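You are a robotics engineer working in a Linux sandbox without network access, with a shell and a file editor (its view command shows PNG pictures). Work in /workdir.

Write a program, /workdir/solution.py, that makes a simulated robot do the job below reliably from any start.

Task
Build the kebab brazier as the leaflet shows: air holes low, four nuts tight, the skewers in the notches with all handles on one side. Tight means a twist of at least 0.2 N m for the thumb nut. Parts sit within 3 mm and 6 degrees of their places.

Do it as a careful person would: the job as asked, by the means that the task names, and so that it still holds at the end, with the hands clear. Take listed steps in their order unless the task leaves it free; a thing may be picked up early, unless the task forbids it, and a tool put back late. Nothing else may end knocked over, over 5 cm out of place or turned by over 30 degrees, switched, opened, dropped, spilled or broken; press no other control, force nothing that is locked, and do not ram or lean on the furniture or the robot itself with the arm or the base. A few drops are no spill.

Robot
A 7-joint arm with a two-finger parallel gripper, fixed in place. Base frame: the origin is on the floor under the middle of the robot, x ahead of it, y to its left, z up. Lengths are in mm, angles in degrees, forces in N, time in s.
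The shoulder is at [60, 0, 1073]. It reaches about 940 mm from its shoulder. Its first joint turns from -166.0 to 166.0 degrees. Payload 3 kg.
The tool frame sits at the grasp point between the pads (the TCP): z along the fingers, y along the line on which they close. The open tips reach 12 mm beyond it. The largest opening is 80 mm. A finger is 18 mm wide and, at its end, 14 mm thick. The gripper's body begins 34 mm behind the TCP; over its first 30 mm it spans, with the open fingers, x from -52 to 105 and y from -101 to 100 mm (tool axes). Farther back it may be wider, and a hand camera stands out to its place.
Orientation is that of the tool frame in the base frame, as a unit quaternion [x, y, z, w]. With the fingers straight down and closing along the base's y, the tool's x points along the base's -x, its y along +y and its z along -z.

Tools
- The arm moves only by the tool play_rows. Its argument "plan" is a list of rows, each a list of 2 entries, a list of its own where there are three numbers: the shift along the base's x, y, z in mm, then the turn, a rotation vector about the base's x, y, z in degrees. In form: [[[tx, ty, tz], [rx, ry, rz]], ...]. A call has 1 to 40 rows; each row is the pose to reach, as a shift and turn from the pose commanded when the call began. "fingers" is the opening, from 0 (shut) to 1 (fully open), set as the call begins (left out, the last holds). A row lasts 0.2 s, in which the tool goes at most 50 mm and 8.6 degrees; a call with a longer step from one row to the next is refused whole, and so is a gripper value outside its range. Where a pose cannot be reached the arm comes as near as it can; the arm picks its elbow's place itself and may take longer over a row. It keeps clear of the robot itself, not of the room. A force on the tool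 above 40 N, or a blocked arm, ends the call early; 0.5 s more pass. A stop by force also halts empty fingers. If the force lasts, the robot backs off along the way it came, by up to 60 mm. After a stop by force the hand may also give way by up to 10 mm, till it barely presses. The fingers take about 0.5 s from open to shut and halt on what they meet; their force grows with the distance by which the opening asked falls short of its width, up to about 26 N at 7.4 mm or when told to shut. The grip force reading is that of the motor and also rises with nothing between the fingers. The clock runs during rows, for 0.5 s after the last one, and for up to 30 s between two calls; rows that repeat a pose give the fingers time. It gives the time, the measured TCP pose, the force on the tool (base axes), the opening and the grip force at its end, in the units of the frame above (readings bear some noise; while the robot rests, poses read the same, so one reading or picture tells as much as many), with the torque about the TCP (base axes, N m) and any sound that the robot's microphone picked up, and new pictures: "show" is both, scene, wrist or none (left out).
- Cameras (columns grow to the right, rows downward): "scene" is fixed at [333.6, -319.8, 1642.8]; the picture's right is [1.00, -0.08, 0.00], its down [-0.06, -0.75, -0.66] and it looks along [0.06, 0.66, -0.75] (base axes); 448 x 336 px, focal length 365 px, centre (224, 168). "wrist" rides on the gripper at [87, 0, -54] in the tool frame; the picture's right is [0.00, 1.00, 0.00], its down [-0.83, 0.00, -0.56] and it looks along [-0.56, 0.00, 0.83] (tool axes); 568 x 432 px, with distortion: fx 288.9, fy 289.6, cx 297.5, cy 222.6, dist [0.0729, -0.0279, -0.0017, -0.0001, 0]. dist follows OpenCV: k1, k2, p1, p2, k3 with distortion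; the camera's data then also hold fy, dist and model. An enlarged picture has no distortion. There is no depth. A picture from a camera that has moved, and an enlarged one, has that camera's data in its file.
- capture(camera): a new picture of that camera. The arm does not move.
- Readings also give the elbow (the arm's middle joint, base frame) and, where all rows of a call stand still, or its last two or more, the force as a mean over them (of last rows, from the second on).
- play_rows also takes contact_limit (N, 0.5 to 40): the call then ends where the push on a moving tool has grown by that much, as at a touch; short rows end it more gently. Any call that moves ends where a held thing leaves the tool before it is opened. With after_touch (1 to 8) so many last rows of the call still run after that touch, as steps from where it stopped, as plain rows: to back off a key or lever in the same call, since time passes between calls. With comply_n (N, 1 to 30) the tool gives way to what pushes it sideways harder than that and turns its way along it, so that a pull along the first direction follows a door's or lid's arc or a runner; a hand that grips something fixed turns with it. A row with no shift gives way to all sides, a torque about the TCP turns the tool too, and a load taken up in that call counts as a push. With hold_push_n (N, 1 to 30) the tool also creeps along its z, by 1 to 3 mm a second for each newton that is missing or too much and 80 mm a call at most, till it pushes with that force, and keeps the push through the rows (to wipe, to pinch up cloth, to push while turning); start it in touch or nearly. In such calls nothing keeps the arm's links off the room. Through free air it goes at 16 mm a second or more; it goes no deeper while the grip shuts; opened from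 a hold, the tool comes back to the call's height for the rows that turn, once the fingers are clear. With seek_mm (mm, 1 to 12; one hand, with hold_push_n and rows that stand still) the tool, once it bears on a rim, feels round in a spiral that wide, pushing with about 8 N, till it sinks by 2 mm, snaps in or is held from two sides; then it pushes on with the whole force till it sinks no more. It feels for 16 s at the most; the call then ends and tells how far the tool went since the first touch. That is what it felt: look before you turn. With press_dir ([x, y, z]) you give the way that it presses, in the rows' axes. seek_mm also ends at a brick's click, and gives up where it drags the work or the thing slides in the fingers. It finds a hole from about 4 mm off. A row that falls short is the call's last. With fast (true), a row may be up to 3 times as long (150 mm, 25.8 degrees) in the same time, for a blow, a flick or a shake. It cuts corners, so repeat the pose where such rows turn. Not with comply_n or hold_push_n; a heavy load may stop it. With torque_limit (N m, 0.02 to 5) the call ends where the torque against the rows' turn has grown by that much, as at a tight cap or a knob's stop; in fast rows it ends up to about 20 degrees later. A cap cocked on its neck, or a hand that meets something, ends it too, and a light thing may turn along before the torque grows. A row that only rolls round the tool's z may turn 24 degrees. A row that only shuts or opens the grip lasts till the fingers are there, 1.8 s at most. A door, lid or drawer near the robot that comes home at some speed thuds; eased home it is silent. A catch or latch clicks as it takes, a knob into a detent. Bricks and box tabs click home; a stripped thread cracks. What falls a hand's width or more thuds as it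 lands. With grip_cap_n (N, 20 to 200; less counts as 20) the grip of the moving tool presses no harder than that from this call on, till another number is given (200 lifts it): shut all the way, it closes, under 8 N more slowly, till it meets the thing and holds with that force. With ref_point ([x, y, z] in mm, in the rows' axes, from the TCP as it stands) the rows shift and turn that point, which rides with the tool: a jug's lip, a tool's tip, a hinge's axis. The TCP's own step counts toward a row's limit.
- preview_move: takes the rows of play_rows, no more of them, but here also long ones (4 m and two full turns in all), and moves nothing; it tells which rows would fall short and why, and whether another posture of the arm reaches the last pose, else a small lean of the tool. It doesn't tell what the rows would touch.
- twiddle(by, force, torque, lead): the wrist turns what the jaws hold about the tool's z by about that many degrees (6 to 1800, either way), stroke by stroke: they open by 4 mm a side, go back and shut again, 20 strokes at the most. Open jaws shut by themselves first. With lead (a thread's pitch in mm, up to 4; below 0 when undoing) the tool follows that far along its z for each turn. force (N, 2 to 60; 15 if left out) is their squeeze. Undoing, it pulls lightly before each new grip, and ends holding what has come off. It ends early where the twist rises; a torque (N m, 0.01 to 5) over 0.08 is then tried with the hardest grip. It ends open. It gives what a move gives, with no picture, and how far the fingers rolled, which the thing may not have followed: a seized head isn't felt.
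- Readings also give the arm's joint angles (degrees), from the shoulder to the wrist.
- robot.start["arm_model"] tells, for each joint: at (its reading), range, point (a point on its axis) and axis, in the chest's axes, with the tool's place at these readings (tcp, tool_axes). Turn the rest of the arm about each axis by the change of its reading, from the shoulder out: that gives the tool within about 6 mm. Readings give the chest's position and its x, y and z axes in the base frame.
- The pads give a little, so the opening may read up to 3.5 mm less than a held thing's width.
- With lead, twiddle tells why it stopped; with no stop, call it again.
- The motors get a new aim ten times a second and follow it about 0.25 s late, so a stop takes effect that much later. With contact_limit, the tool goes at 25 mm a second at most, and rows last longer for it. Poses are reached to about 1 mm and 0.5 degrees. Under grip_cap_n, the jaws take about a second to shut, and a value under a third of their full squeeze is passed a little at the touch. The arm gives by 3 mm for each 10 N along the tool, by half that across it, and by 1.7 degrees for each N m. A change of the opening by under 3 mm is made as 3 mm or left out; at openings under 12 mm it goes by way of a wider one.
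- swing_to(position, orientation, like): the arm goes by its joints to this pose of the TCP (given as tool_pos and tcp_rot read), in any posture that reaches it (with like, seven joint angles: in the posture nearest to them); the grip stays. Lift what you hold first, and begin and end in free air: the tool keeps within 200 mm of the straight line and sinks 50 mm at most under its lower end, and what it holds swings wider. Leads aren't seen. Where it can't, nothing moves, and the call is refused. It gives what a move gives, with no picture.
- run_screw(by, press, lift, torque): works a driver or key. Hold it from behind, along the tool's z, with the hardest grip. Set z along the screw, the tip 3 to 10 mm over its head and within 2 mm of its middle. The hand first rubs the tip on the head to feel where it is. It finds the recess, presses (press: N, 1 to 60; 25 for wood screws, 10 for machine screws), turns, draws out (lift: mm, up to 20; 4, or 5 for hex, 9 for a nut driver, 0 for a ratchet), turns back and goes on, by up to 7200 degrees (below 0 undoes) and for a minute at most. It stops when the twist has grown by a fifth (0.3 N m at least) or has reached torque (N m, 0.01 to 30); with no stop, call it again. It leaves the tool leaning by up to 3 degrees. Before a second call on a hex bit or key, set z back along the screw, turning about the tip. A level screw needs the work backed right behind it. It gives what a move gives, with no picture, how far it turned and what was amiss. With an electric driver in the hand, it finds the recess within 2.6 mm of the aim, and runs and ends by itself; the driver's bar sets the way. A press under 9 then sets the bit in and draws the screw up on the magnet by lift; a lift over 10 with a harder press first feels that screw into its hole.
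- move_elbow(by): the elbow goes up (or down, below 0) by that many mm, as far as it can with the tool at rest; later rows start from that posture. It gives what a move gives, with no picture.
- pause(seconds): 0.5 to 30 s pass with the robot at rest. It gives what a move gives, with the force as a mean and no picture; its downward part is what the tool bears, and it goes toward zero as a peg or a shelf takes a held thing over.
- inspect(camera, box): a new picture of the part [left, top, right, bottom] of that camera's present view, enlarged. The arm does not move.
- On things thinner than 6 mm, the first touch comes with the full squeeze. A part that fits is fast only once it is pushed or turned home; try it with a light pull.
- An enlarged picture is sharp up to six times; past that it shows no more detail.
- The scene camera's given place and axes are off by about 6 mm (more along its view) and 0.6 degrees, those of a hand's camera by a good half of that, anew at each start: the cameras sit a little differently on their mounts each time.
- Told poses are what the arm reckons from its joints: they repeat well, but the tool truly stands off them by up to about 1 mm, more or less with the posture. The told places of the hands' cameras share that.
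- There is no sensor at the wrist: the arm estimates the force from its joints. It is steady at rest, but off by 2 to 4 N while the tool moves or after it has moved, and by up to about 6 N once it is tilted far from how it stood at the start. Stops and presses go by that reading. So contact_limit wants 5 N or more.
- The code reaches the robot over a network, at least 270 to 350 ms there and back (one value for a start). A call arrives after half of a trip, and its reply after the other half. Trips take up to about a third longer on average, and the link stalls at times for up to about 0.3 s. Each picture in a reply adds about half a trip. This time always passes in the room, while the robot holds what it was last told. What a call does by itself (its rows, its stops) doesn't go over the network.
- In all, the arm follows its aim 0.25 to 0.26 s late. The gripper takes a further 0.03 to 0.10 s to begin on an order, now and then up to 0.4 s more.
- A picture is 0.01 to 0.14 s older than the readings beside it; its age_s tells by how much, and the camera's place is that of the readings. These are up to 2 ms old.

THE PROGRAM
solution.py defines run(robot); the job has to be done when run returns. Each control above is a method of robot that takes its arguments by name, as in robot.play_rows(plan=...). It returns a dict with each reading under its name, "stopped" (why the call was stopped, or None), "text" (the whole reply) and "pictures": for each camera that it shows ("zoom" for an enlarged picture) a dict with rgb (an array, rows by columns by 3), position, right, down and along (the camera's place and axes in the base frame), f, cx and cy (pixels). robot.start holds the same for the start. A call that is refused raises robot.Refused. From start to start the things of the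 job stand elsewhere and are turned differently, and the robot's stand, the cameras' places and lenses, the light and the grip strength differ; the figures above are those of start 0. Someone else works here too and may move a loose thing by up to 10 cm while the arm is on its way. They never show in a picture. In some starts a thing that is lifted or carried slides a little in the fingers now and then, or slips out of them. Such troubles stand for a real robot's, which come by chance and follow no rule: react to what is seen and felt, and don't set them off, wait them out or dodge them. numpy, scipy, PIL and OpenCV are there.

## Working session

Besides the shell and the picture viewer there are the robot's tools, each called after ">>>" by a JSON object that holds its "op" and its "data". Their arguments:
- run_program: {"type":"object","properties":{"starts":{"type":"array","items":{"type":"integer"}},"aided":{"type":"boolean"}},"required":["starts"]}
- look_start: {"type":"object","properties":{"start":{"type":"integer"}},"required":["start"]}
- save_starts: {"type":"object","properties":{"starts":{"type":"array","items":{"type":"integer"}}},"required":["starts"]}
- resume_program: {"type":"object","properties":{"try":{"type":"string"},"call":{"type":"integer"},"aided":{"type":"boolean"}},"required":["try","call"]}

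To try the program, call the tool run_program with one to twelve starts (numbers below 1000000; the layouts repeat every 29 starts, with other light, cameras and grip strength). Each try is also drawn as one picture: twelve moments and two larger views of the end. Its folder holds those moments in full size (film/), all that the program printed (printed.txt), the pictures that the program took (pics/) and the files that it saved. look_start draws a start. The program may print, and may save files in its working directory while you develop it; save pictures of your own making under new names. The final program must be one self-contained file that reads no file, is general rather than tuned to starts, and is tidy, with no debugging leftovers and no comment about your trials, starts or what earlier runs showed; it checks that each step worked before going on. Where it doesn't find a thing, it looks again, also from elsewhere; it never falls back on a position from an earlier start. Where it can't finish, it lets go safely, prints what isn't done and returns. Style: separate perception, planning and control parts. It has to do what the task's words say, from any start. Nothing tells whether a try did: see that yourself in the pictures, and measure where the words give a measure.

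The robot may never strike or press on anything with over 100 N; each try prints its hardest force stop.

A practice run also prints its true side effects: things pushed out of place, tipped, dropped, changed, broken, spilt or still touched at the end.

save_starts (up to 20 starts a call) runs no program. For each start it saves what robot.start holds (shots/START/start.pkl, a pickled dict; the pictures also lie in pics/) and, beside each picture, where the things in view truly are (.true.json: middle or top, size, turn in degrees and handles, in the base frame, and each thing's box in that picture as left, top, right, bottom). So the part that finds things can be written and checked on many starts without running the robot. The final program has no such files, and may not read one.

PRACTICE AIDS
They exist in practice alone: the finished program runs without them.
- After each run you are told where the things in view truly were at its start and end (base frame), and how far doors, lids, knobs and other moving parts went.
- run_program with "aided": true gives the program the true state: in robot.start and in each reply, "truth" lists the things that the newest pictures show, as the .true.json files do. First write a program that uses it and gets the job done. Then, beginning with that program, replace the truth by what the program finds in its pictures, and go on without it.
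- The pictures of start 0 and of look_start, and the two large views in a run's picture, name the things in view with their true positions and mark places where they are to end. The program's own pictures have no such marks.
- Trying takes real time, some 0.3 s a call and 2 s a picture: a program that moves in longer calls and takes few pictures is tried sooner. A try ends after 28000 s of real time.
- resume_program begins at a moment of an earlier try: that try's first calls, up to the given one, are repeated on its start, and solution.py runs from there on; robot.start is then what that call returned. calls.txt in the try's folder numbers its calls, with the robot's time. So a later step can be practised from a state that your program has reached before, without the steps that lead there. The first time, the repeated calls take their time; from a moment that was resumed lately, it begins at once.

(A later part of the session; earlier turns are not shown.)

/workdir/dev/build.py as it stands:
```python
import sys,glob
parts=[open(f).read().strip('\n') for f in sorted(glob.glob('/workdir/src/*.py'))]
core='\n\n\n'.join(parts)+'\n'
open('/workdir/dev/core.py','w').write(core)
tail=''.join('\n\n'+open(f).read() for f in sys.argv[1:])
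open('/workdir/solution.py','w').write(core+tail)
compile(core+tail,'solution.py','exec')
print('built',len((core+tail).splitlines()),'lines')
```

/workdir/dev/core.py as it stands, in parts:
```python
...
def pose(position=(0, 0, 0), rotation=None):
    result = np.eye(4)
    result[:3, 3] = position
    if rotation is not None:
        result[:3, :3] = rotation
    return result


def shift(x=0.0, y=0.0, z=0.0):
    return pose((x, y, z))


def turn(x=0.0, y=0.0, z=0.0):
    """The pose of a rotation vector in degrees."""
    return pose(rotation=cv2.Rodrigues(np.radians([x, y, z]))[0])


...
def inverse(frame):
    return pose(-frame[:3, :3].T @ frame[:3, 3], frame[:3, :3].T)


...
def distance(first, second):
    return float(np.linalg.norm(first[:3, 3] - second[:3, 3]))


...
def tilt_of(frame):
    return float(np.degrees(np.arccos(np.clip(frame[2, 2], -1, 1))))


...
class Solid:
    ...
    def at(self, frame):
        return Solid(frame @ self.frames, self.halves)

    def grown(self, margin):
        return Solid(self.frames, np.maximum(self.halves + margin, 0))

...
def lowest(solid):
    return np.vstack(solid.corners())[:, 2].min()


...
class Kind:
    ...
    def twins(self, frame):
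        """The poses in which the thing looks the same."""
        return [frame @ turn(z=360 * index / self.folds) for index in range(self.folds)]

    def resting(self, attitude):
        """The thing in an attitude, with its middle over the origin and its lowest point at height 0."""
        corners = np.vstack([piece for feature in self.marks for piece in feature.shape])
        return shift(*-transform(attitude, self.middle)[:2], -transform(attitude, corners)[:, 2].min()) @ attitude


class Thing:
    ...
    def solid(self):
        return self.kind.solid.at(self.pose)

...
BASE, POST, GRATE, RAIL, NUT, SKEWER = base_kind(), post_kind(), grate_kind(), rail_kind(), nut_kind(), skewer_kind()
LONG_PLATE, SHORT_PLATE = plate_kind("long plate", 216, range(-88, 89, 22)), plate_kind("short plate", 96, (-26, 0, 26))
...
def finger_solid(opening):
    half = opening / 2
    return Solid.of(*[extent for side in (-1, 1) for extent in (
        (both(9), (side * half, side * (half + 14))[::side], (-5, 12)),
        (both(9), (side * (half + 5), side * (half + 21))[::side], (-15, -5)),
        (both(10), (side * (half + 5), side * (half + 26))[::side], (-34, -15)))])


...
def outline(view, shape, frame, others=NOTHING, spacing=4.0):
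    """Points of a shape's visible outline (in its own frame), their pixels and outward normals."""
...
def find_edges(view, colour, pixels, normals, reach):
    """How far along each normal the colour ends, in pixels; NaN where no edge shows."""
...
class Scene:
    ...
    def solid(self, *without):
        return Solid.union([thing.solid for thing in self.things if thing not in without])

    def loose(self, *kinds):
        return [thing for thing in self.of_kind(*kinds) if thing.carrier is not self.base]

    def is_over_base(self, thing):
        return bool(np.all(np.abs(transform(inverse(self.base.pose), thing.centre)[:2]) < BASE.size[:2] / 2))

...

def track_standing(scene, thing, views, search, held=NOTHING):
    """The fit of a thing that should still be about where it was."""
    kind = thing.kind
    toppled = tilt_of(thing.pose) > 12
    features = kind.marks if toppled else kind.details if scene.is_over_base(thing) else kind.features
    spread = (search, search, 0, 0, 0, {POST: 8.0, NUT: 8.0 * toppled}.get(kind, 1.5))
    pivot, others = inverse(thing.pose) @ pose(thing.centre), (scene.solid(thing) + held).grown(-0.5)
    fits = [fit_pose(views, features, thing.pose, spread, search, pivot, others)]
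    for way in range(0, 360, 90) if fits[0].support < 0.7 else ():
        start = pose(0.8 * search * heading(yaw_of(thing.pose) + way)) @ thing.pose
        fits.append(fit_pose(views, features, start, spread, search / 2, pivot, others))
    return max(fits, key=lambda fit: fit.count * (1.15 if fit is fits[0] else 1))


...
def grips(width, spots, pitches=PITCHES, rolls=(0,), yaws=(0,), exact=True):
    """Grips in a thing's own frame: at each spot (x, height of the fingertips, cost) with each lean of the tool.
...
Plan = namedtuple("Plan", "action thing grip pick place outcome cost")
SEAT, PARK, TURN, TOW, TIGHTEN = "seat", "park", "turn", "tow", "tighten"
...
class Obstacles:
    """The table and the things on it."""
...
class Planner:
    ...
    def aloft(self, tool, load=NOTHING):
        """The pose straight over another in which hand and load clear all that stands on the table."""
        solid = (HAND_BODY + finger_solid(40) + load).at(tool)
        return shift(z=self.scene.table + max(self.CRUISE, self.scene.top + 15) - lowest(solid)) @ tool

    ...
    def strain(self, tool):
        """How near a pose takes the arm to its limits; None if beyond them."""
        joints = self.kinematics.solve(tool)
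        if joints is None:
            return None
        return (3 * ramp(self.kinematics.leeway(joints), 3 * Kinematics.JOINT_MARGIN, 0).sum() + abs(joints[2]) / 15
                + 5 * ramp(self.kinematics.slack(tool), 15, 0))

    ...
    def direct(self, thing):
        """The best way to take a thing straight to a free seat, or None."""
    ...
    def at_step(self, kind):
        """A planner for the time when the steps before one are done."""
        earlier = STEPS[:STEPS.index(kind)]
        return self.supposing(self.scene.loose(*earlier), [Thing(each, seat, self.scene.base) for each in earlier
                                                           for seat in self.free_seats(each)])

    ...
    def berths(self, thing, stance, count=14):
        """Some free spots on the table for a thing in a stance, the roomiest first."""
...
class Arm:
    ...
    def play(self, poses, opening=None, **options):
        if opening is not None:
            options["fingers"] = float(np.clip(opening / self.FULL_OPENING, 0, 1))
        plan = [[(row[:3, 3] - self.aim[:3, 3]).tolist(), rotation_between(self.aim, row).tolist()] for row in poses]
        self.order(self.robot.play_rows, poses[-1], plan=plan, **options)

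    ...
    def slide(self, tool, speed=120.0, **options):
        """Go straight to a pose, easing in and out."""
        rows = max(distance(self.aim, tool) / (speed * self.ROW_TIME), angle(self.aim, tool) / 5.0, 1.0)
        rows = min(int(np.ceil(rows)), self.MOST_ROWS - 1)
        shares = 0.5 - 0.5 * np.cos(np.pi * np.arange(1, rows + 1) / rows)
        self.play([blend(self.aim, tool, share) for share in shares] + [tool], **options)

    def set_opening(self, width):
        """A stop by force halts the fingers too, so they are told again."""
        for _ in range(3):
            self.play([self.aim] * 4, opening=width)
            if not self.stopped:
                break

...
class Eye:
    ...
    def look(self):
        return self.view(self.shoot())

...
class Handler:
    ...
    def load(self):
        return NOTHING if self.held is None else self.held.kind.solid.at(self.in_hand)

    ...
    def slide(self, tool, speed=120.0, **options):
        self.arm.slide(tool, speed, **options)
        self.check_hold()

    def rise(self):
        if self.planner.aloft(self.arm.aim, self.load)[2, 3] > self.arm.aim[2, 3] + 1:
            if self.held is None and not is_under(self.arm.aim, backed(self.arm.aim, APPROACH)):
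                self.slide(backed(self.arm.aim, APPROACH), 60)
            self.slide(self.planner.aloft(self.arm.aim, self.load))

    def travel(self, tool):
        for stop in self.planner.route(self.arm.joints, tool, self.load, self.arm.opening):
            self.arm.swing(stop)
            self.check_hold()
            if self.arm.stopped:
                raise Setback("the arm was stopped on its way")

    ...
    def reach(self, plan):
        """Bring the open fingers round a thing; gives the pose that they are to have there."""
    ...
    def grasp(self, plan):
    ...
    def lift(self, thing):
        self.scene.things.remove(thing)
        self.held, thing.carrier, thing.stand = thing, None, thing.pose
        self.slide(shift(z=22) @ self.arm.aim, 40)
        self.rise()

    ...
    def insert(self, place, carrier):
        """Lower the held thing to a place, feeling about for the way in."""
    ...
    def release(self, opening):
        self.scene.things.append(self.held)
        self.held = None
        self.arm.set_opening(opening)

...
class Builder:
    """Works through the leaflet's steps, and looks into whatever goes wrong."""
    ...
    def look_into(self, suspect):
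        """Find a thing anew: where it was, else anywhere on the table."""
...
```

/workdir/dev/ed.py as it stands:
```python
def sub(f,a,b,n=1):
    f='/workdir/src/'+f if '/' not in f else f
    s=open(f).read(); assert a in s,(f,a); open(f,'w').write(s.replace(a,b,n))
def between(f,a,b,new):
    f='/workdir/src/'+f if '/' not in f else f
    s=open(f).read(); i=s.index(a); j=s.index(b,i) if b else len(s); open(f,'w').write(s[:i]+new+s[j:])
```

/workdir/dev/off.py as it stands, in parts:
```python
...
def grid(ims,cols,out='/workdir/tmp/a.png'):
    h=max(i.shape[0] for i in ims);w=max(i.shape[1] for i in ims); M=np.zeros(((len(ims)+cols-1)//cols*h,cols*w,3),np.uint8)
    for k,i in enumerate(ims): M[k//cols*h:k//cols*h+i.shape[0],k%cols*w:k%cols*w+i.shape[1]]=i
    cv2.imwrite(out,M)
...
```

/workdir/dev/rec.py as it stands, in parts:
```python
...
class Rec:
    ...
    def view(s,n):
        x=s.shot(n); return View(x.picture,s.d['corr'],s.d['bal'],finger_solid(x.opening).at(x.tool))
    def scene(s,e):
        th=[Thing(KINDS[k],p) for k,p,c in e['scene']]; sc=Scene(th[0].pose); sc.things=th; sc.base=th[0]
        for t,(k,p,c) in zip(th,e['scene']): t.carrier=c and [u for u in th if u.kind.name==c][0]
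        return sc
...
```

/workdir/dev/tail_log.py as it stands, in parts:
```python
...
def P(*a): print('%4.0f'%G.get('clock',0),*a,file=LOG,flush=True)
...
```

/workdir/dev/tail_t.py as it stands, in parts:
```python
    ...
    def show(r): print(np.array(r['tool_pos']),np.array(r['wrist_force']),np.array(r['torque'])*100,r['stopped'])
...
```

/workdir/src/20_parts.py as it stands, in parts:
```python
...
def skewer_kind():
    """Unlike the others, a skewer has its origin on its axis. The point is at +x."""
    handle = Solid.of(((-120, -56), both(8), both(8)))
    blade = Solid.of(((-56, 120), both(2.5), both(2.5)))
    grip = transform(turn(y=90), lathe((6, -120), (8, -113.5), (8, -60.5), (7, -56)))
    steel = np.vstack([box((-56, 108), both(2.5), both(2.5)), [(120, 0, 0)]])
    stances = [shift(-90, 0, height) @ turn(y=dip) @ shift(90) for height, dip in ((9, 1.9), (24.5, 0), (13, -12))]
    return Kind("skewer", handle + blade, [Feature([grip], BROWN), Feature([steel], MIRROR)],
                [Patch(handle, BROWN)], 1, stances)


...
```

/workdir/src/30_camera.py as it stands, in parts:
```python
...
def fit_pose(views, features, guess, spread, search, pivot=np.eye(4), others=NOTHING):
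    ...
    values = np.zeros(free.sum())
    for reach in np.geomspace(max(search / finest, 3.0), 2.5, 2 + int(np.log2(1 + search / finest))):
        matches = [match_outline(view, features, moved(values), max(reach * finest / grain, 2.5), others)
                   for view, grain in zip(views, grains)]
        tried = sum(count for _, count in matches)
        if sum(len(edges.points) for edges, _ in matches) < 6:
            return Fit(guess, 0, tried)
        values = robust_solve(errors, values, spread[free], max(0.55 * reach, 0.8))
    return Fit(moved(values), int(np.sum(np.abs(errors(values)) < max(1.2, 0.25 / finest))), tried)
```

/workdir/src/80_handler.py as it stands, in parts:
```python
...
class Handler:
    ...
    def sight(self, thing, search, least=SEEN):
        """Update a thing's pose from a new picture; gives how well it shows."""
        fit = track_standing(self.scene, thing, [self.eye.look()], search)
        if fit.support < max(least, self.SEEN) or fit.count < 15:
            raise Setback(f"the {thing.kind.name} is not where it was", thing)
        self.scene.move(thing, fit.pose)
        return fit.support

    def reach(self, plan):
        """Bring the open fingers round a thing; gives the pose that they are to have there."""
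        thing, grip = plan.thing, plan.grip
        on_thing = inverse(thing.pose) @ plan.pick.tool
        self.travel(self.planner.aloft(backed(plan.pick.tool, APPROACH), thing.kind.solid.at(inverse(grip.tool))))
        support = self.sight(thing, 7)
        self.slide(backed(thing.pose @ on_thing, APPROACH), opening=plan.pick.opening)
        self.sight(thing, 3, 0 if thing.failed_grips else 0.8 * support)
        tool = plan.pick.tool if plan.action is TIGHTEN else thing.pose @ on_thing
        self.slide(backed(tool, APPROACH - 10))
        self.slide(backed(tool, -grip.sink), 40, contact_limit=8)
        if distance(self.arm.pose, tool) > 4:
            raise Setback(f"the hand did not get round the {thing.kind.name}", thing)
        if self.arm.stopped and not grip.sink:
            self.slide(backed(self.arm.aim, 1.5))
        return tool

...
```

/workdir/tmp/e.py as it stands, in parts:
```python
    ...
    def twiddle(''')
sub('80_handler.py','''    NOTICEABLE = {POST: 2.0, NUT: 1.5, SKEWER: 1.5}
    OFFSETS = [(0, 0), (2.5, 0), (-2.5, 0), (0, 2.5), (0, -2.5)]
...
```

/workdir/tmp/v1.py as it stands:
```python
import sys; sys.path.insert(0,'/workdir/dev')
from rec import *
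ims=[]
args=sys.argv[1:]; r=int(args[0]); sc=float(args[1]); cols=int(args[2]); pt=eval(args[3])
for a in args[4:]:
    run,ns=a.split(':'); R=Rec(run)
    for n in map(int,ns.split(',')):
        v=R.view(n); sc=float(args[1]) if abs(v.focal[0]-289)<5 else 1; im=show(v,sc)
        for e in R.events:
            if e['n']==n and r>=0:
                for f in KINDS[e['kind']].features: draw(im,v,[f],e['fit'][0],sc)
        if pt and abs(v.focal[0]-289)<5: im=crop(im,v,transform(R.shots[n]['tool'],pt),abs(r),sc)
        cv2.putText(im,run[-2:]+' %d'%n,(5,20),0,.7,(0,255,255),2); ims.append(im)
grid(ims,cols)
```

```bash
cd /workdir; cut -c1-180 runs/031_start15/out.txt | head -120
```

```text
 417 REVIEW #200 short plate
 417   chk base 174/258 [ 0.1 -0.3  0.   0.1] 
 417   chk short plate 361/408 [-0.6  1.2  0.  -1.7] ERR [ 1.1 -0.5 -0.4] yaw 0.1 tilt 0/0
 417   seek short plate 301/333
 417   chk short plate 126/716 [ 1.1  0.3 -0.  -0.5] ERR [ 42.5  47.7 156.9] yaw -34.9 tilt 0/92
 417   chk short plate 73/293 [ 0.   0.4  0.  -0.4] ERR [ 84.8 -15.8  43.6] yaw 33.7 tilt 0/92
 417   chk short plate 0/0 [0. 0. 0. 0.] ERR [ 247.9 -178.6   43.6] yaw 34.0 tilt 0/92
 417   chk short plate 175/414 [-1.6 -4.2  0.  -1.8] ERR [44.6 47.5 30.6] yaw -35.0 tilt 0/92
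 417   FOUND short plate [-187.  -49.    4.] tilt 94 None ERR [ 0.2  0.1 -0.3] yaw 0.1 tilt 94/92
 417 PLAN #200 seat short plate [-308.  -28.    5.] -> [115.   0.  18.] w3 x0 p0 r0>p0 r0 t0 cost 1 open 23.0 16.0
 427   see #203 short plate 132/134 [-0.5  0.   0.  -0.1] ERR [ 0.7 -0.2 -0.4] yaw -0.0 tilt 0/0
 430   see #205 short plate 152/180 [ 0.3 -0.1  0.   0.1] ERR [ 0.9 -0.5 -0.4] yaw 0.0 tilt 0/0
 436   grasped 2.3
 444   base #213 95/95 [ 0.3  0.3 -0.2]
 444   see #213 post 28/33 [ 0.4 -0.2  0.  -0.8] ERR [-0.4 -0.8 -0.4] yaw -0.8 tilt 0/0
 444   see #213 post 65/88 [-0.1 -0.4  0.  -0.7] ERR [ 0.4  0.1 -0.4] yaw -0.6 tilt 0/0
 446   held #215 208/221 [-0.5  0.1  1.1 -0.1  0.6 -0. ] ERR [-0.4 -0.5 -1. ] yaw 0.4 tilt 1/0
 452   lower 6 gap -2.1 F [ 0.4 -0.3  0.2] o 2.3 
 452   held #218 183/189 [ 0.9  0.  -1.5 -0.1 -0.5  0.1] ERR [-0.6 -0.3 -0. ] yaw 0.3 tilt 0/0
 457   lower 6 gap -0.9 F [0.3 0.1 3.5] o 2.3 
 460   inspect ERR [ -0.    0.1 -54.4] yaw 0.2 tilt 0/0
 460   see #222 short plate 102/104 [-0.   0.1  0.   0.1] ERR [ 0.1 -1.  -0.4] yaw 0.3 tilt 0/0
 460 PLAN #222 turn short plate [-211.  -32.    6.] -> [ 357. -115.    1.] w60 x-25 p32 r3>p30 r0 t90 cost 119 open 80.0 73.0
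 469   see #225 short plate 98/113 [-0.5  0.  -0.3 -0. ] ERR [-0.3  0.3 -0.3] yaw 0.2 tilt 94/92
 472   see #227 short plate 152/186 [ 0.3 -0.   0.1 -0. ] ERR [-0.   0.2 -0.3] yaw 0.3 tilt 94/92
 480 SETBACK #231 the fingers did not close on the short plate [array([-187.,  -49.,    4.])]
 503 REVIEW #245 short plate
 503   chk base 213/247 [ 0.   0.2  0.  -0. ] 
 503   chk rack 2992/3196 [ 0.6 -0.1  0.  -1.1] 
 503   chk grate 1376/2689 [-0.6  0.6  0.   2.1] ERR [12.4 14.  -0.9] yaw 0.6 tilt 0/0
 503   chk rail 349/467 [ 0.1 -0.2  0.  -0. ] ERR [ 0.   0.7 -0.4] yaw -0.0 tilt 0/0
 503   chk nut 73/114 [-0.8  0.1  0.   0. ] 
 503   seek short plate 298/330
 503   chk short plate 67/332 [ 0.6 -0.1 -1.2  0.1] ERR [-1.4 -9.7 -0.3] yaw 15.8 tilt 94/93
 503   chk short plate 81/291 [-0.   5.4  0.   0.3] ERR [ 80.4 -23.1  43.6] yaw 51.3 tilt 0/93
 503   chk short plate 152/422 [1.6 0.7 0.  0.2] ERR [-69.7  89.3  30.6] yaw -17.1 tilt 0/93
 503   chk short plate 173/420 [-1.3  0.8  0.  -0. ] ERR [45.2 39.9 30.6] yaw -17.3 tilt 0/93
 503   FOUND short plate [-193.  -40.    4.] tilt 95 None ERR [ 0.4  0.1 -0. ] yaw -0.3 tilt 95/93
 503   seek grate 2184/2715
 503   chk grate 1376/2689 [-0.6  0.6  0.   2.1] ERR [12.4 14.  -0.9] yaw 0.6 tilt 0/0
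 503   chk grate 206/2257 [-0.   2.2  0.   0. ] ERR [ 318.1 -159.7   17.1] yaw -2.0 tilt 0/0
 503   FOUND grate [-338. -110.   25.] tilt 0 None ERR [-0.3  0.2 -0.9] yaw 0.5 tilt 0/0
 503   seek nut 82/118
 503   chk nut 73/114 [-0.8  0.1  0.   0. ] 
 503   chk nut 0/0 [0. 0. 0. 0.] 
 503   chk nut 39/144 [ 0.9 -2.7  0.   0. ] 
 503   chk nut 46/142 [-0.9  1.   0.   0. ] 
 503   chk nut 0/0 [0. 0. 0. 0.] 
 503   FOUND nut [-100. -129.   13.] tilt 0 None 
 503 PLAN #245 turn short plate [-212.  -17.    7.] -> [ 357. -115.    1.] w60 x-25 p-1 r4>p0 r0 t90 cost 114 open 70.0 73.0
 531   see #248 short plate 97/113 [-0.1 -0.  -0.1 -0. ] ERR [ 0.3  0.2 -0. ] yaw -0.2 tilt 95/93
 533   see #250 short plate 99/151 [-0.4  0.   0.1  0. ] ERR [-0.2  0.1 -0. ] yaw -0.5 tilt 95/93
 542 SETBACK #254 the fingers did not close on the short plate [array([-194.,  -41.,    4.])]
 570 REVIEW #269 short plate
 570   chk base 222/252 [-0.1 -0.2  0.  -0. ] 
 570   chk rack 2972/3234 [0.2 1.  0.  0.4] 
 570   chk rail 327/422 [ 0.   0.1  0.  -0. ] ERR [-0.1  0.7 -0.4] yaw -0.0 tilt 0/0
 570   chk grate 2208/2733 [-0.1 -0.2  0.   0. ] ERR [-0.5  0.2 -0.9] yaw 0.5 tilt 0/0
 570   chk nut 75/118 [-0.2  0.2  0.   0. ] 
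 570   seek short plate 262/296
 570   chk short plate 66/327 [ 1.7 -0.1 -1.4  0. ] ERR [-4.4 -9.6 -0. ] yaw 15.4 tilt 95/95
 570   chk short plate 67/294 [-0.   2.8  0.  -1.3] ERR [ 76.1 -36.   43.6] yaw 65.7 tilt 0/95
 570   chk short plate 142/420 [0.1 2.  0.  0.1] ERR [-75.9  80.4  30.6] yaw -0.8 tilt 0/95
 570   chk short plate 150/420 [ 1.3  1.9  0.  -0.2] ERR [43.1 30.1 30.6] yaw -1.1 tilt 0/95
 570   FOUND short plate [-197.  -28.    4.] tilt 95 None ERR [ 0.1  0.3 -0.6] yaw 0.3 tilt 95/95
 570   seek nut 80/114
 570   chk nut 75/118 [-0.2  0.2  0.   0. ] 
 570   chk nut 0/0 [0. 0. 0. 0.] 
 570   chk nut 41/145 [ 0.5 -3.2  0.   0. ] 
 570   chk nut 46/141 [-3.2 -0.2  0.   0. ] 
 570   chk nut 0/0 [0. 0. 0. 0.] 
 570   FOUND nut [-100. -128.   13.] tilt 0 None 
 570 SETBACK #269 no short plate can be taken [array([-197.,  -28.,    4.])]
 600 REVIEW #281 short plate
 600   chk base 220/251 [-0.1  0.1  0.   0.1] 
 600   chk rack 2994/3266 [ 0.1 -0.2  0.   0. ] 
 600   chk rail 324/418 [-0.1 -0.2  0.  -0. ] ERR [ 0.2  0.8 -0.4] yaw -0.1 tilt 0/0
 600   chk grate 2120/2717 [ 0.2  0.1  0.  -0.1] ERR [-0.2  0.1 -0.9] yaw 0.4 tilt 0/0
 600   chk nut 72/118 [0.2 0.1 0.  0. ] 
 600   seek short plate 265/301
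 600   chk short plate 247/277 [0.1 0.  0.2 0. ] ERR [ 0.2  0.1 -0.6] yaw 0.3 tilt 95/95
 600   chk short plate 70/294 [ 0.   3.4  0.  -0.5] ERR [ 75.6 -35.6  43.6] yaw 66.6 tilt 0/95
 600   chk short plate 147/420 [1.4 3.9 0.  0.1] ERR [-73.9  81.4  30.6] yaw -0.7 tilt 0/95
 600   chk short plate 162/420 [ 0.6 -4.5  0.  -0.1] ERR [39.9 24.2 30.6] yaw -1.0 tilt 0/95
 600   FOUND short plate [-197.  -28.    4.] tilt 95 None ERR [ 0.2  0.1 -0.6] yaw 0.3 tilt 95/95
 600   seek nut 81/115
 600   chk nut 72/118 [0.2 0.1 0.  0. ] 
 600   chk nut 0/0 [0. 0. 0. 0.] 
 600   chk nut 40/142 [-3.1 -0.1  0.   0. ] 
 600   chk nut 53/144 [1.7 0.9 0.  0. ] 
 600   chk nut 0/0 [0. 0. 0. 0.] 
 600   FOUND nut [-100. -128.   13.] tilt 0 None 
 600 SETBACK #281 no short plate can be taken [array([-197.,  -28.,    4.])]
 629 REVIEW #293 short plate
 629   chk base 221/251 [ 0.1 -0.1  0.  -0. ] 
 629   chk rack 2976/3266 [-0.1 -0.   0.  -0. ] 
 629   chk rail 325/419 [-0.1  0.2  0.   0. ] ERR [ 0.1  0.6 -0.4] yaw -0.1 tilt 0/0
 629   chk grate 2195/2723 [ 0.  -0.2  0.   0. ] ERR [-0.3 -0.1 -0.9] yaw 0.5 tilt 0/0
 629   chk nut 75/118 [-0.  -0.2  0.   0. ] 
 629   seek short plate 276/304
 629   chk short plate 246/277 [-0.   0.   0.1 -0. ] ERR [ 0.1  0.1 -0.6] yaw 0.3 tilt 95/95
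 629   chk short plate 62/295 [ 0.   3.3  0.  -0.4] ERR [ 75.7 -35.8  43.6] yaw 66.7 tilt 0/95
 629   chk short plate 160/420 [-0.   3.9  0.   0.2] ERR [-75.3  82.   30.6] yaw -0.7 tilt 0/95
 629   chk short plate 169/420 [ 1.1 -4.7  0.  -0.1] ERR [40.3 23.9 30.6] yaw -1.0 tilt 0/95
 629   FOUND short plate [-197.  -28.    4.] tilt 95 None ERR [ 0.1  0.1 -0.6] yaw 0.3 tilt 95/95
 629   seek nut 86/115
 629   chk nut 75/118 [-0.  -0.2  0.   0. ] 
 629   chk nut 0/0 [0. 0. 0. 0.] 
 629   chk nut 38/144 [1.4 0.6 0.  0. ] 
 629   chk nut 43/143 [0.4 0.7 0.  0. ] 
 629   chk nut 0/0 [0. 0. 0. 0.] 
 629   FOUND nut [-100. -128.   13.] tilt 0 None 
 629 SETBACK #293 no short plate can be taken [array([-197.,  -28.,    4.])]
 660 REVIEW #305 short plate
 660   chk base 221/253 [-0.1  0.1  0.   0. ] 
 660   chk rack 2990/3265 [0.  0.1 0.  0. ] 
 660   chk rail 340/414 [ 0.1 -0.   0.   0. ] ERR [ 0.   0.7 -0.4] yaw -0.1 tilt 0/0
 660   chk grate 2195/2725 [-0.1  0.1  0.  -0. ] ERR [-0.4  0.  -0.9] yaw 0.5 tilt 0/0
 660   chk nut 71/118 [ 0.  -0.2  0.   0. ] 
 660   seek short plate 268/302
```

```bash
cd /workdir && python3 tmp/v1.py -1 1 2 None 031_start15:191,227,235,250 ; sed -n 38,46p runs/031_start15/calls.txt
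```

```text
38 61.4 s pause
39 61.8 s capture
40 81.7 s swing_to
41 83.1 s pause
42 83.5 s capture
43 85.5 s play_rows
44 85.8 s capture
45 87.3 s play_rows
46 89.7 s play_rowsTraceback (most recent call last):
  File "/workdir/tmp/v1.py", line 8, in <module>
    v=R.view(n); sc=float(args[1]) if abs(v.focal[0]-289)<5 else 1; im=show(v,sc)
  File "/workdir/dev/rec.py", line 15, in view
    x=s.shot(n); return View(x.picture,s.d['corr'],s.d['bal'],finger_solid(x.opening).at(x.tool))
  File "/workdir/dev/rec.py", line 12, in shot
    x=s.shots[n]; F=sorted((g for g in glob.glob(s.dir+'/pics/*.png') if '/000_' not in g),key=lambda g:int(g.split('/')[-1].split('_')[0])); f=F[len(F)-len(s.shots)+list(s.shots).index(n)]
      ~~~~~~~^^^
KeyError: 235
```

View /workdir/tmp/a.png

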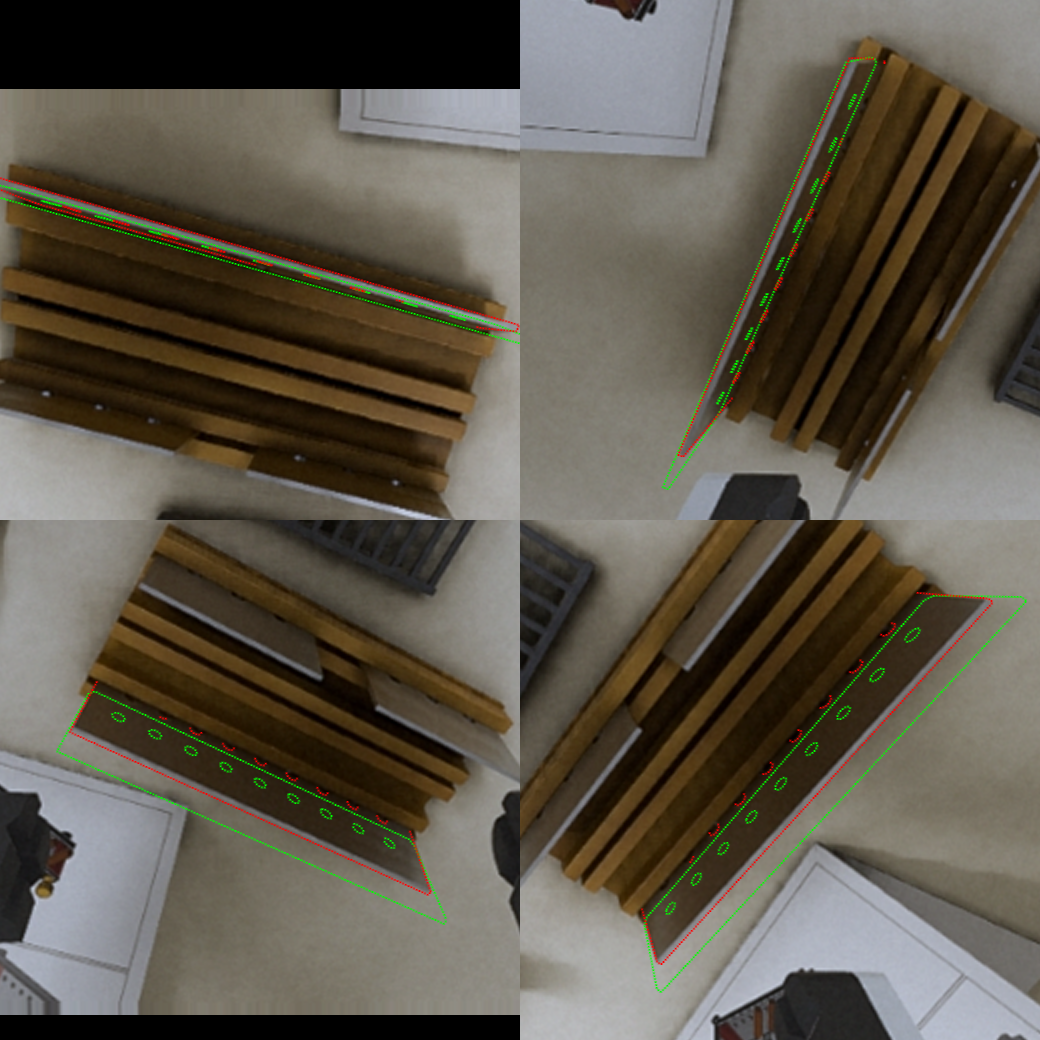

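```bash
cd /workdir && python3 tmp/v1.py -1 0.9 2 None 031_start15:191,227,245,250
```

```text
(no output)
```

View /workdir/tmp/a.png

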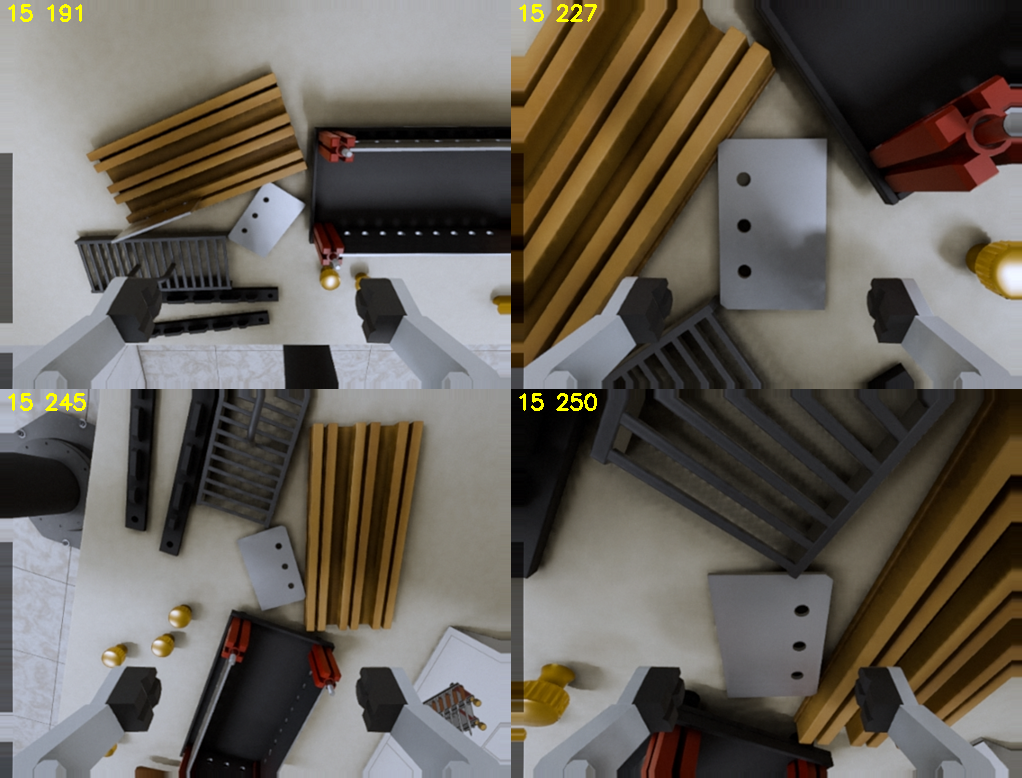

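```bash
cd /workdir && cat > dev/tail_edge.py <<'EOF'
def lay(self,kind):
    h=self.handler; t=self.scene.loose(kind)[0]; plan=self.planner.at_step(kind).direct(t)
    spot=next(self.planner.berths(t,kind.resting(turn(x=90))))
    h.grasp(plan); h.lift(t)
    tool=min((tw@inverse(h.in_hand) for tw in kind.twins(spot@shift(0,30,3)@turn(x=18))),key=lambda x:self.planner.strain(x) if self.planner.strain(x) is not None else 99)
    tool=max((spot@turn(z=y)@shift(0,30,3)@turn(x=18)@inverse(h.in_hand) for y in (0,180)),key=lambda x:self.planner.strain(x) is not None)
    h.travel(self.planner.aloft(tool,h.load)); h.slide(tool); h.release(80); h.rise(); t.fallen=True
    self.look_into(t); return t
def build(self):
    h=self.handler; a=self.arm; kind=SHORT_PLATE; t=lay(self,kind); flat=kind.resting(turn(x=90))
    for pitch,mode in [(0,'plain'),(0,'push'),(0,'high'),(20,'plain'),(20,'push'),(45,'plain'),(45,'push'),(0,'cap')]:
        G_=[g._replace(tool=inverse(flat)@g.tool,sink=2.5) for g in grips(60,[(0,0.7,0)],[pitch],yaws=(0,180),exact=False)]
        picks=[(g,self.planner.pick(t,g,Obstacles(self.scene))) for g in G_]; picks=[p for p in picks if p[1]]
        if not picks: P('no pick',pitch); continue
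        g,pick=min(picks,key=lambda p:p[1].cost); plan=Plan(TURN,t,g,pick,pick,t,0)
        try:
            tool=h.reach(plan); tip=lambda:round(lowest(finger_solid(60).at(a.pose))-740,2)
            P('TRY',pitch,mode,'tips',tip(),bool(a.stopped),np.array(G['rep']['wrist_force']))
            if mode=='high': a.slide(shift(z=1.2)@a.aim)
            if mode=='push':
                a.play([a.aim]*3,hold_push_n=6,press_dir=[0,0,-1]); a.aim=a.pose.copy(); P('  pushed',tip(),np.array(G['rep']['wrist_force']))
                a.play([a.aim]*6,opening=0,hold_push_n=6,press_dir=[0,0,-1]); a.aim=a.pose.copy()
            elif mode=='cap': a.play([a.aim]*8,opening=0,grip_cap_n=20)
            else: a.set_opening(0)
            P('  shut',a.opening,tip(),np.array(G['rep']['wrist_force'])); z=a.aim.copy()
            a.slide(shift(z=25)@a.aim,40); P('  up',a.opening); self.eye.look()
            if a.opening>50: a.slide(shift(z=1)@z,30,contact_limit=6); a.set_opening(78)
            h.rise()
        except Setback as s: P('SETBACK',s); h.rise()
        t.stand=t.pose; self.look_into(t)
Builder.build=build
EOF
python3 dev/build.py dev/tail_log.py dev/tail_edge.py
```

```text
built 2440 lines
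```

>>> {"op": "run_program", "data": {"starts": [1], "aided": true}}

```text
start 1: the program ran to its end; ended at 79 s after 44 calls; force stops 0; side effects: none; picture: runs/032_start1/film.png
truly, at the start (base frame, mm): corner post middle [562.0, 615.0, 771.0], turned -60.0 degrees; corner post middle [580.0, 106.0, 771.0], turned 66.0 degrees; corner post middle [512.0, 313.0, 771.0], turned -76.0 degrees; corner post middle [300.0, 449.0, 771.0], turned 48.0 degrees; long plate middle [394.0, 706.0, 775.0], turned -37.0 degrees; short plate middle [317.0, 710.0, 775.0], turned -37.0 degrees; notched rail middle [166.0, 485.0, 749.0], turned -47.0 degrees; long plate middle [419.0, 739.0, 775.0], turned -37.0 degrees; short plate middle [420.0, 634.0, 775.0], turned -37.0 degrees; notched rail middle [165.0, 557.0, 749.0], turned -46.0 degrees; coal grate middle [279.0, 588.0, 766.0], turned -52.0 degrees; short skewer middle [701.0, 279.0, 766.0], turned -37.0 degrees; short skewer middle [772.0, 278.0, 764.0], turned -36.0 degrees; short skewer middle [808.0, 252.0, 764.0], turned -36.0 degrees; short skewer middle [887.0, 101.0, 746.0], turned -56.0 degrees; short skewer middle [879.0, 200.0, 764.0], turned -36.0 degrees
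truly, at the end (base frame, mm): corner post middle [562.0, 615.0, 771.0], turned -60.0 degrees; corner post middle [300.0, 449.0, 771.0], turned 48.0 degrees; long plate middle [394.0, 706.0, 775.0], turned -37.0 degrees; short plate middle [317.0, 710.0, 775.0], turned -37.0 degrees; notched rail middle [166.0, 485.0, 749.0], turned -47.0 degrees; long plate middle [419.0, 739.0, 775.0], turned -37.0 degrees; short plate middle [420.0, 634.0, 775.0], turned -37.0 degrees; notched rail middle [165.0, 557.0, 749.0], turned -46.0 degrees; coal grate middle [279.0, 588.0, 766.0], turned -52.0 degrees; short skewer middle [701.0, 279.0, 766.0], turned -37.0 degrees; short skewer middle [772.0, 278.0, 764.0], turned -36.0 degrees; short skewer middle [808.0, 252.0, 764.0], turned -36.0 degrees; short skewer middle [887.0, 101.0, 746.0], turned -56.0 degrees; short skewer middle [879.0, 200.0, 764.0], turned -36.0 degrees; plate holder middle [394.0, 706.0, 750.0], turned -37.0 degrees; brazier base middle [557.0, 416.0, 790.0], turned -45.0 degrees
Not done: the short plate is not where it was
```

```bash
cd /workdir; grep -v "chk\|seek\|see #\|REVIEW" runs/032_start1/out.txt | cut -c1-180 | head -120
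```

```text
  79 END cpu 17
```

```bash
cd /workdir && cat runs/032_start1/out.txt | cut -c1-180; cat > tmp/s1.py <<'EOF'
import sys,glob; sys.path.insert(0,'/workdir/dev')
from rec import *
ims=[]
for a in sys.argv[1:]:
    run,ns=a.split(':'); R=Rec(run)
    for n in map(int,ns.split(',')):
        e=[e for e in R.events if e['n']==n and e['what']=='standing'][0]; v=R.view(n); sc=R.scene(e); t=min(sc.things,key=lambda t:distance(t.pose,e['guess'])+(t.kind.name!=e['kind'])*99)
        feats=t.kind.marks if tilt_of(t.pose)>12 else t.kind.details if sc.is_over_base(t) else t.kind.features
        im=show(v,1.5); o=sc.solid(t).grown(-.5)
        for k,f in enumerate(feats):
            pts,px,nm=outline(v,f.shape,e['fit'][0],o); off=find_edges(v,f.colour,px,nm,2.5)
            for p,d,m in zip(px,off,nm): cv2.circle(im,tuple(np.int32(((p+m*(3+3*k))+.5)*1.5).tolist()),1,(0,255,0) if abs(d)<1.2 else (0,0,255),-1)
        cv2.putText(im,'%s %d %d/%d'%(run,n,*e['fit'][1:]),(5,20),0,.7,(0,255,255),2); ims.append(im)
grid(ims,2)
EOF
python3 tmp/s1.py 032_start1:43 029_start7:146,321 029_start12:414
```

```text
  76   see #42 short plate 122/134 [-0.   0.3  0.  -0. ] ERR [0.2 0.2 0.6] yaw 0.5 tilt 0/0
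  79   see #44 short plate 100/178 [ 0.  -0.   0.   0.2] ERR [0.2 0.1 0.6] yaw 0.6 tilt 0/0
  79 END cpu 17Traceback (most recent call last):
  File "/workdir/tmp/s1.py", line 7, in <module>
    e=[e for e in R.events if e['n']==n and e['what']=='standing'][0]; v=R.view(n); sc=R.scene(e); t=min(sc.things,key=lambda t:distance(t.pose,e['guess'])+(t.kind.name!=e['kind'])*99)
      ~~~~~~~~~~~~~~~~~~~~~~~~~~~~~~~~~~~~~~~~~~~~~~~~~~~~~~~~~~~~^^^
IndexError: list index out of range
```

View /workdir/tmp/a.png

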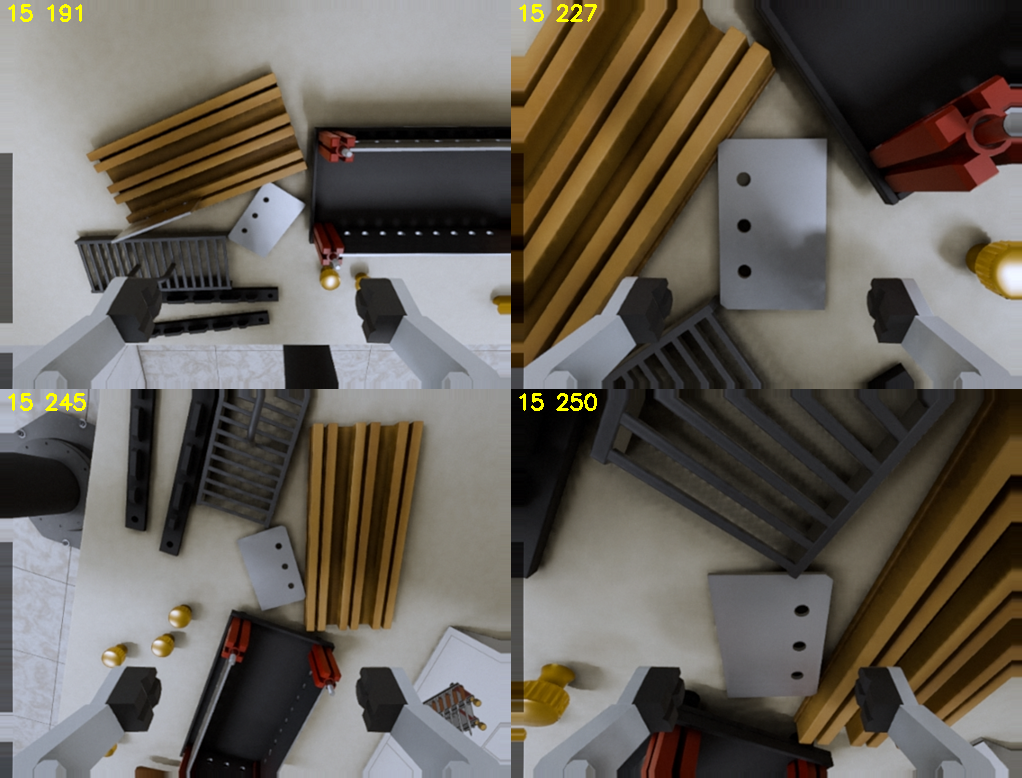

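```bash
cd /workdir && python3 tmp/s1.py 032_start1:44 029_start7:146,321 029_start12:414 && python3 -c "
import cv2; a=cv2.imread('/workdir/tmp/a.png'); cv2.imwrite('/workdir/tmp/a.png',cv2.resize(a,None,fx=.8,fy=.8,interpolation=cv2.INTER_AREA))"
```

```text
(no output)
```

View /workdir/tmp/a.png

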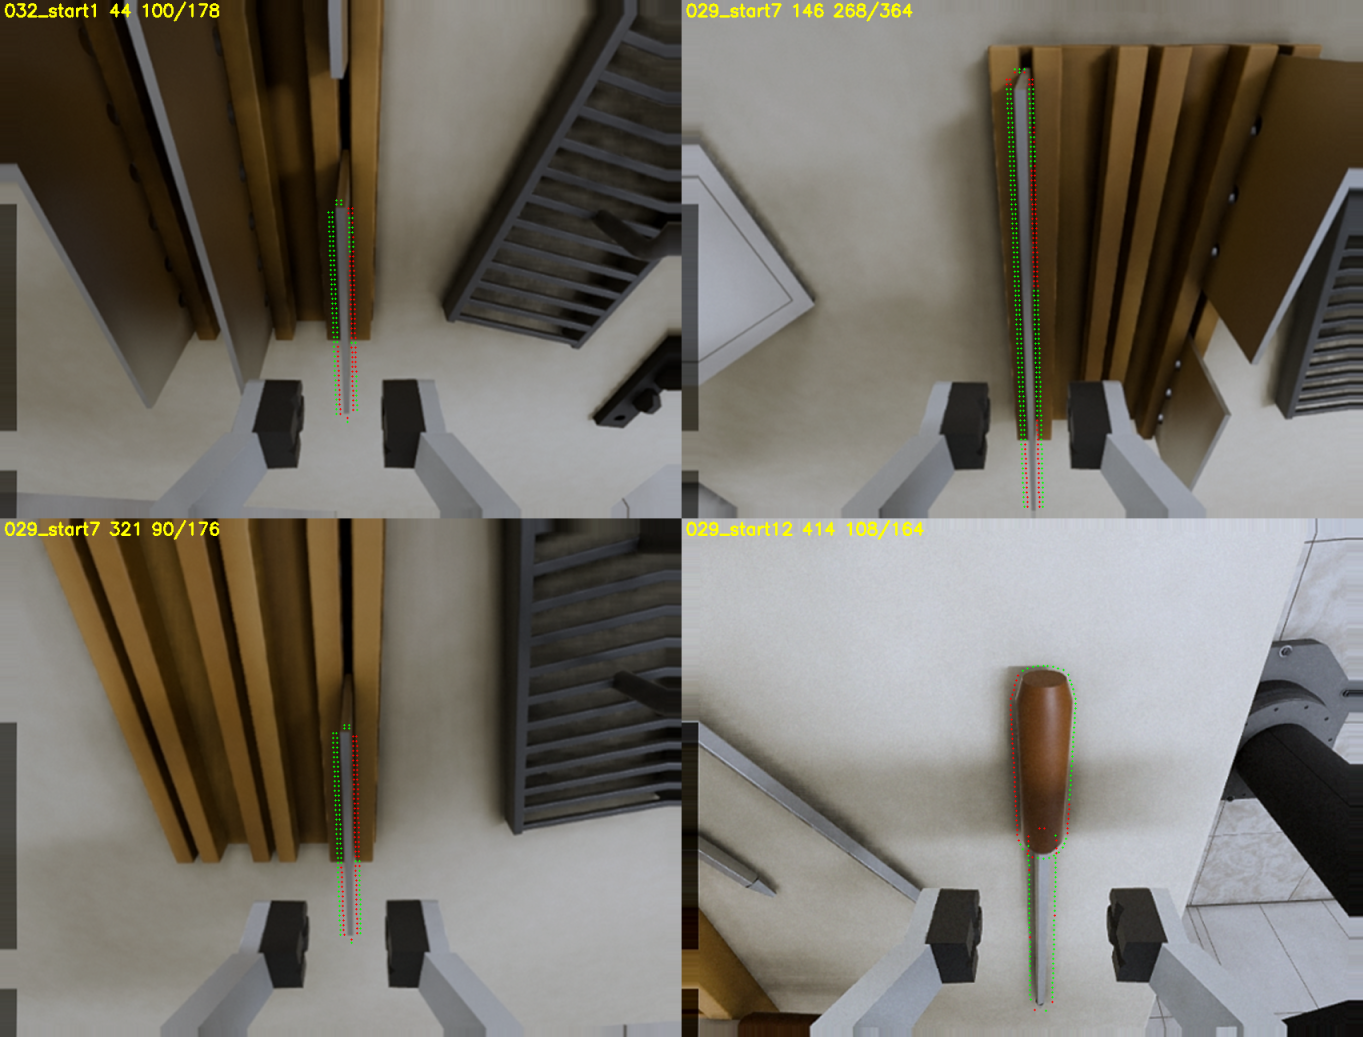

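```bash
cd /workdir && cat > tmp/s2.py <<'EOF'
import sys,glob; sys.path.insert(0,'/workdir/dev')
from rec import *
out=[]
for d in sorted(glob.glob('/workdir/runs/029_*')+glob.glob('/workdir/runs/027_*'))[int(sys.argv[1])::2]:
    R=Rec(d.split('/')[-1]); E=[e for e in R.events if e['what']=='standing']
    for a,b in zip(E,E[1:]):
        if b['n']==a['n']+2 and a['kind']==b['kind'] and np.allclose(a['fit'][0],b['guess']) and not b.get('held'):
            s=[]
            for e,search in ((a,7),(b,3)):
                sc=R.scene(e); t=min(sc.things,key=lambda t:distance(t.pose,e['guess'])+(t.kind.name!=e['kind'])*99); s.append(track_standing(sc,t,[R.view(e['n'])],search).support)
            out.append((d[-11:],b['n'],a['kind'],a['fit'][1]/max(a['fit'][2],1),b['fit'][1]/max(b['fit'][2],1),*s))
pickle.dump(out,open('/workdir/tmp/s2_%s.pkl'%sys.argv[1],'wb'))
EOF
sed -i 's/max(1.2, 0.25 \/ finest)/max(1.2, 0.7 \/ finest)/' src/30_camera.py; sed -i 's/lathe((6, -120), (8, -113.5), (8, -60.5), (7, -56))/lathe((5.8, -120), (7.75, -113.5), (7.75, -60.5), (6.8, -56))/' src/20_parts.py; python3 dev/build.py dev/tail_log.py dev/tail_edge.py; export OMP_NUM_THREADS=1; (python3 tmp/s2.py 0 & python3 tmp/s2.py 1; wait); python3 - <<'EOF'
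import pickle,numpy as np
L=sum((pickle.load(open('/workdir/tmp/s2_%d.pkl'%i,'rb')) for i in (0,1)),[])
for k in sorted({l[2] for l in L}):
    M=[l for l in L if l[2]==k]; print(k,len(M),'first',np.percentile([l[5] for l in M],(0,10,50)).round(2),'ratio',np.percentile([l[6]/l[5] for l in M],(0,10,50)).round(2))
for l in L:
    if l[6]/l[5]<.85: print(*l[:3],np.round(l[3:],2))
EOF
```

```text
built 2440 lines
grate 6 first [0.78 0.8  0.82] ratio [0.32 0.63 0.98]
long plate 16 first [0.51 0.92 0.93] ratio [0.79 0.86 0.96]
nut 21 first [0.69 0.77 0.82] ratio [0.97 1.01 1.16]
post 28 first [0.64 0.77 0.84] ratio [0.9  0.99 1.09]
rail 10 first [0.92 0.94 1.  ] ratio [1. 1. 1.]
short plate 13 first [0.88 0.88 0.96] ratio [0.66 0.85 0.92]
skewer 31 first [0.66 0.86 0.94] ratio [0.74 0.9  0.97]
029_start12 414 skewer [0.86 0.66 0.95 0.71]
029_start12 433 skewer [0.87 0.61 0.91 0.73]
029_start12 452 skewer [0.61 0.49 0.66 0.56]
/029_start3 260 grate [0.85 0.26 0.85 0.28]
/029_start7 124 long plate [0.93 0.78 0.93 0.77]
/029_start7 146 long plate [0.94 0.74 0.94 0.74]
/029_start7 321 short plate [0.89 0.51 0.89 0.59]
```

```bash
cd /workdir && python3 - <<'EOF'
import sys; sys.path.insert(0,'dev')
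from ed import *
sub('80_handler.py','''        self.sight(thing, 3, 0 if thing.failed_grips else 0.8 * support)
''','''        self.sight(thing, 3, 0 if thing.failed_grips else support * (0.8 if thing.kind in (GRATE, RAIL) else 0.62))
''')
EOF
python3 dev/build.py dev/tail_log.py dev/tail_edge.py
```

```text
built 2440 lines
```

>>> {"op": "run_program", "data": {"starts": [1], "aided": true}}

```text
start 1: the program ran to its end; ended at 161 s after 92 calls; force stops 0; side effects: none; picture: runs/033_start1/film.png
truly, at the start (base frame, mm): corner post middle [562.0, 615.0, 771.0], turned -60.0 degrees; corner post middle [580.0, 106.0, 771.0], turned 66.0 degrees; corner post middle [512.0, 313.0, 771.0], turned -76.0 degrees; corner post middle [300.0, 449.0, 771.0], turned 48.0 degrees; long plate middle [394.0, 706.0, 775.0], turned -37.0 degrees; short plate middle [317.0, 710.0, 775.0], turned -37.0 degrees; notched rail middle [166.0, 485.0, 749.0], turned -47.0 degrees; long plate middle [419.0, 739.0, 775.0], turned -37.0 degrees; short plate middle [420.0, 634.0, 775.0], turned -37.0 degrees; notched rail middle [165.0, 557.0, 749.0], turned -46.0 degrees; coal grate middle [279.0, 588.0, 766.0], turned -52.0 degrees; short skewer middle [701.0, 279.0, 766.0], turned -37.0 degrees; short skewer middle [772.0, 278.0, 764.0], turned -36.0 degrees; short skewer middle [808.0, 252.0, 764.0], turned -36.0 degrees; short skewer middle [887.0, 101.0, 746.0], turned -56.0 degrees; short skewer middle [879.0, 200.0, 764.0], turned -36.0 degrees
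truly, at the end (base frame, mm): corner post middle [562.0, 615.0, 771.0], turned -60.0 degrees; corner post middle [580.0, 106.0, 771.0], turned 66.0 degrees; corner post middle [512.0, 313.0, 771.0], turned -76.0 degrees; corner post middle [300.0, 449.0, 771.0], turned 48.0 degrees; long plate middle [394.0, 706.0, 775.0], turned -37.0 degrees; short plate middle [713.0, 127.0, 741.0], turned -23.0 degrees; notched rail middle [166.0, 485.0, 749.0], turned -47.0 degrees; long plate middle [419.0, 739.0, 775.0], turned -37.0 degrees; short plate middle [420.0, 634.0, 775.0], turned -37.0 degrees; notched rail middle [165.0, 557.0, 749.0], turned -46.0 degrees; coal grate middle [279.0, 588.0, 766.0], turned -52.0 degrees; short skewer middle [701.0, 279.0, 766.0], turned -37.0 degrees; short skewer middle [772.0, 278.0, 764.0], turned -36.0 degrees; short skewer middle [808.0, 252.0, 764.0], turned -36.0 degrees; short skewer middle [887.0, 101.0, 746.0], turned -56.0 degrees; short skewer middle [879.0, 200.0, 764.0], turned -36.0 degrees
```

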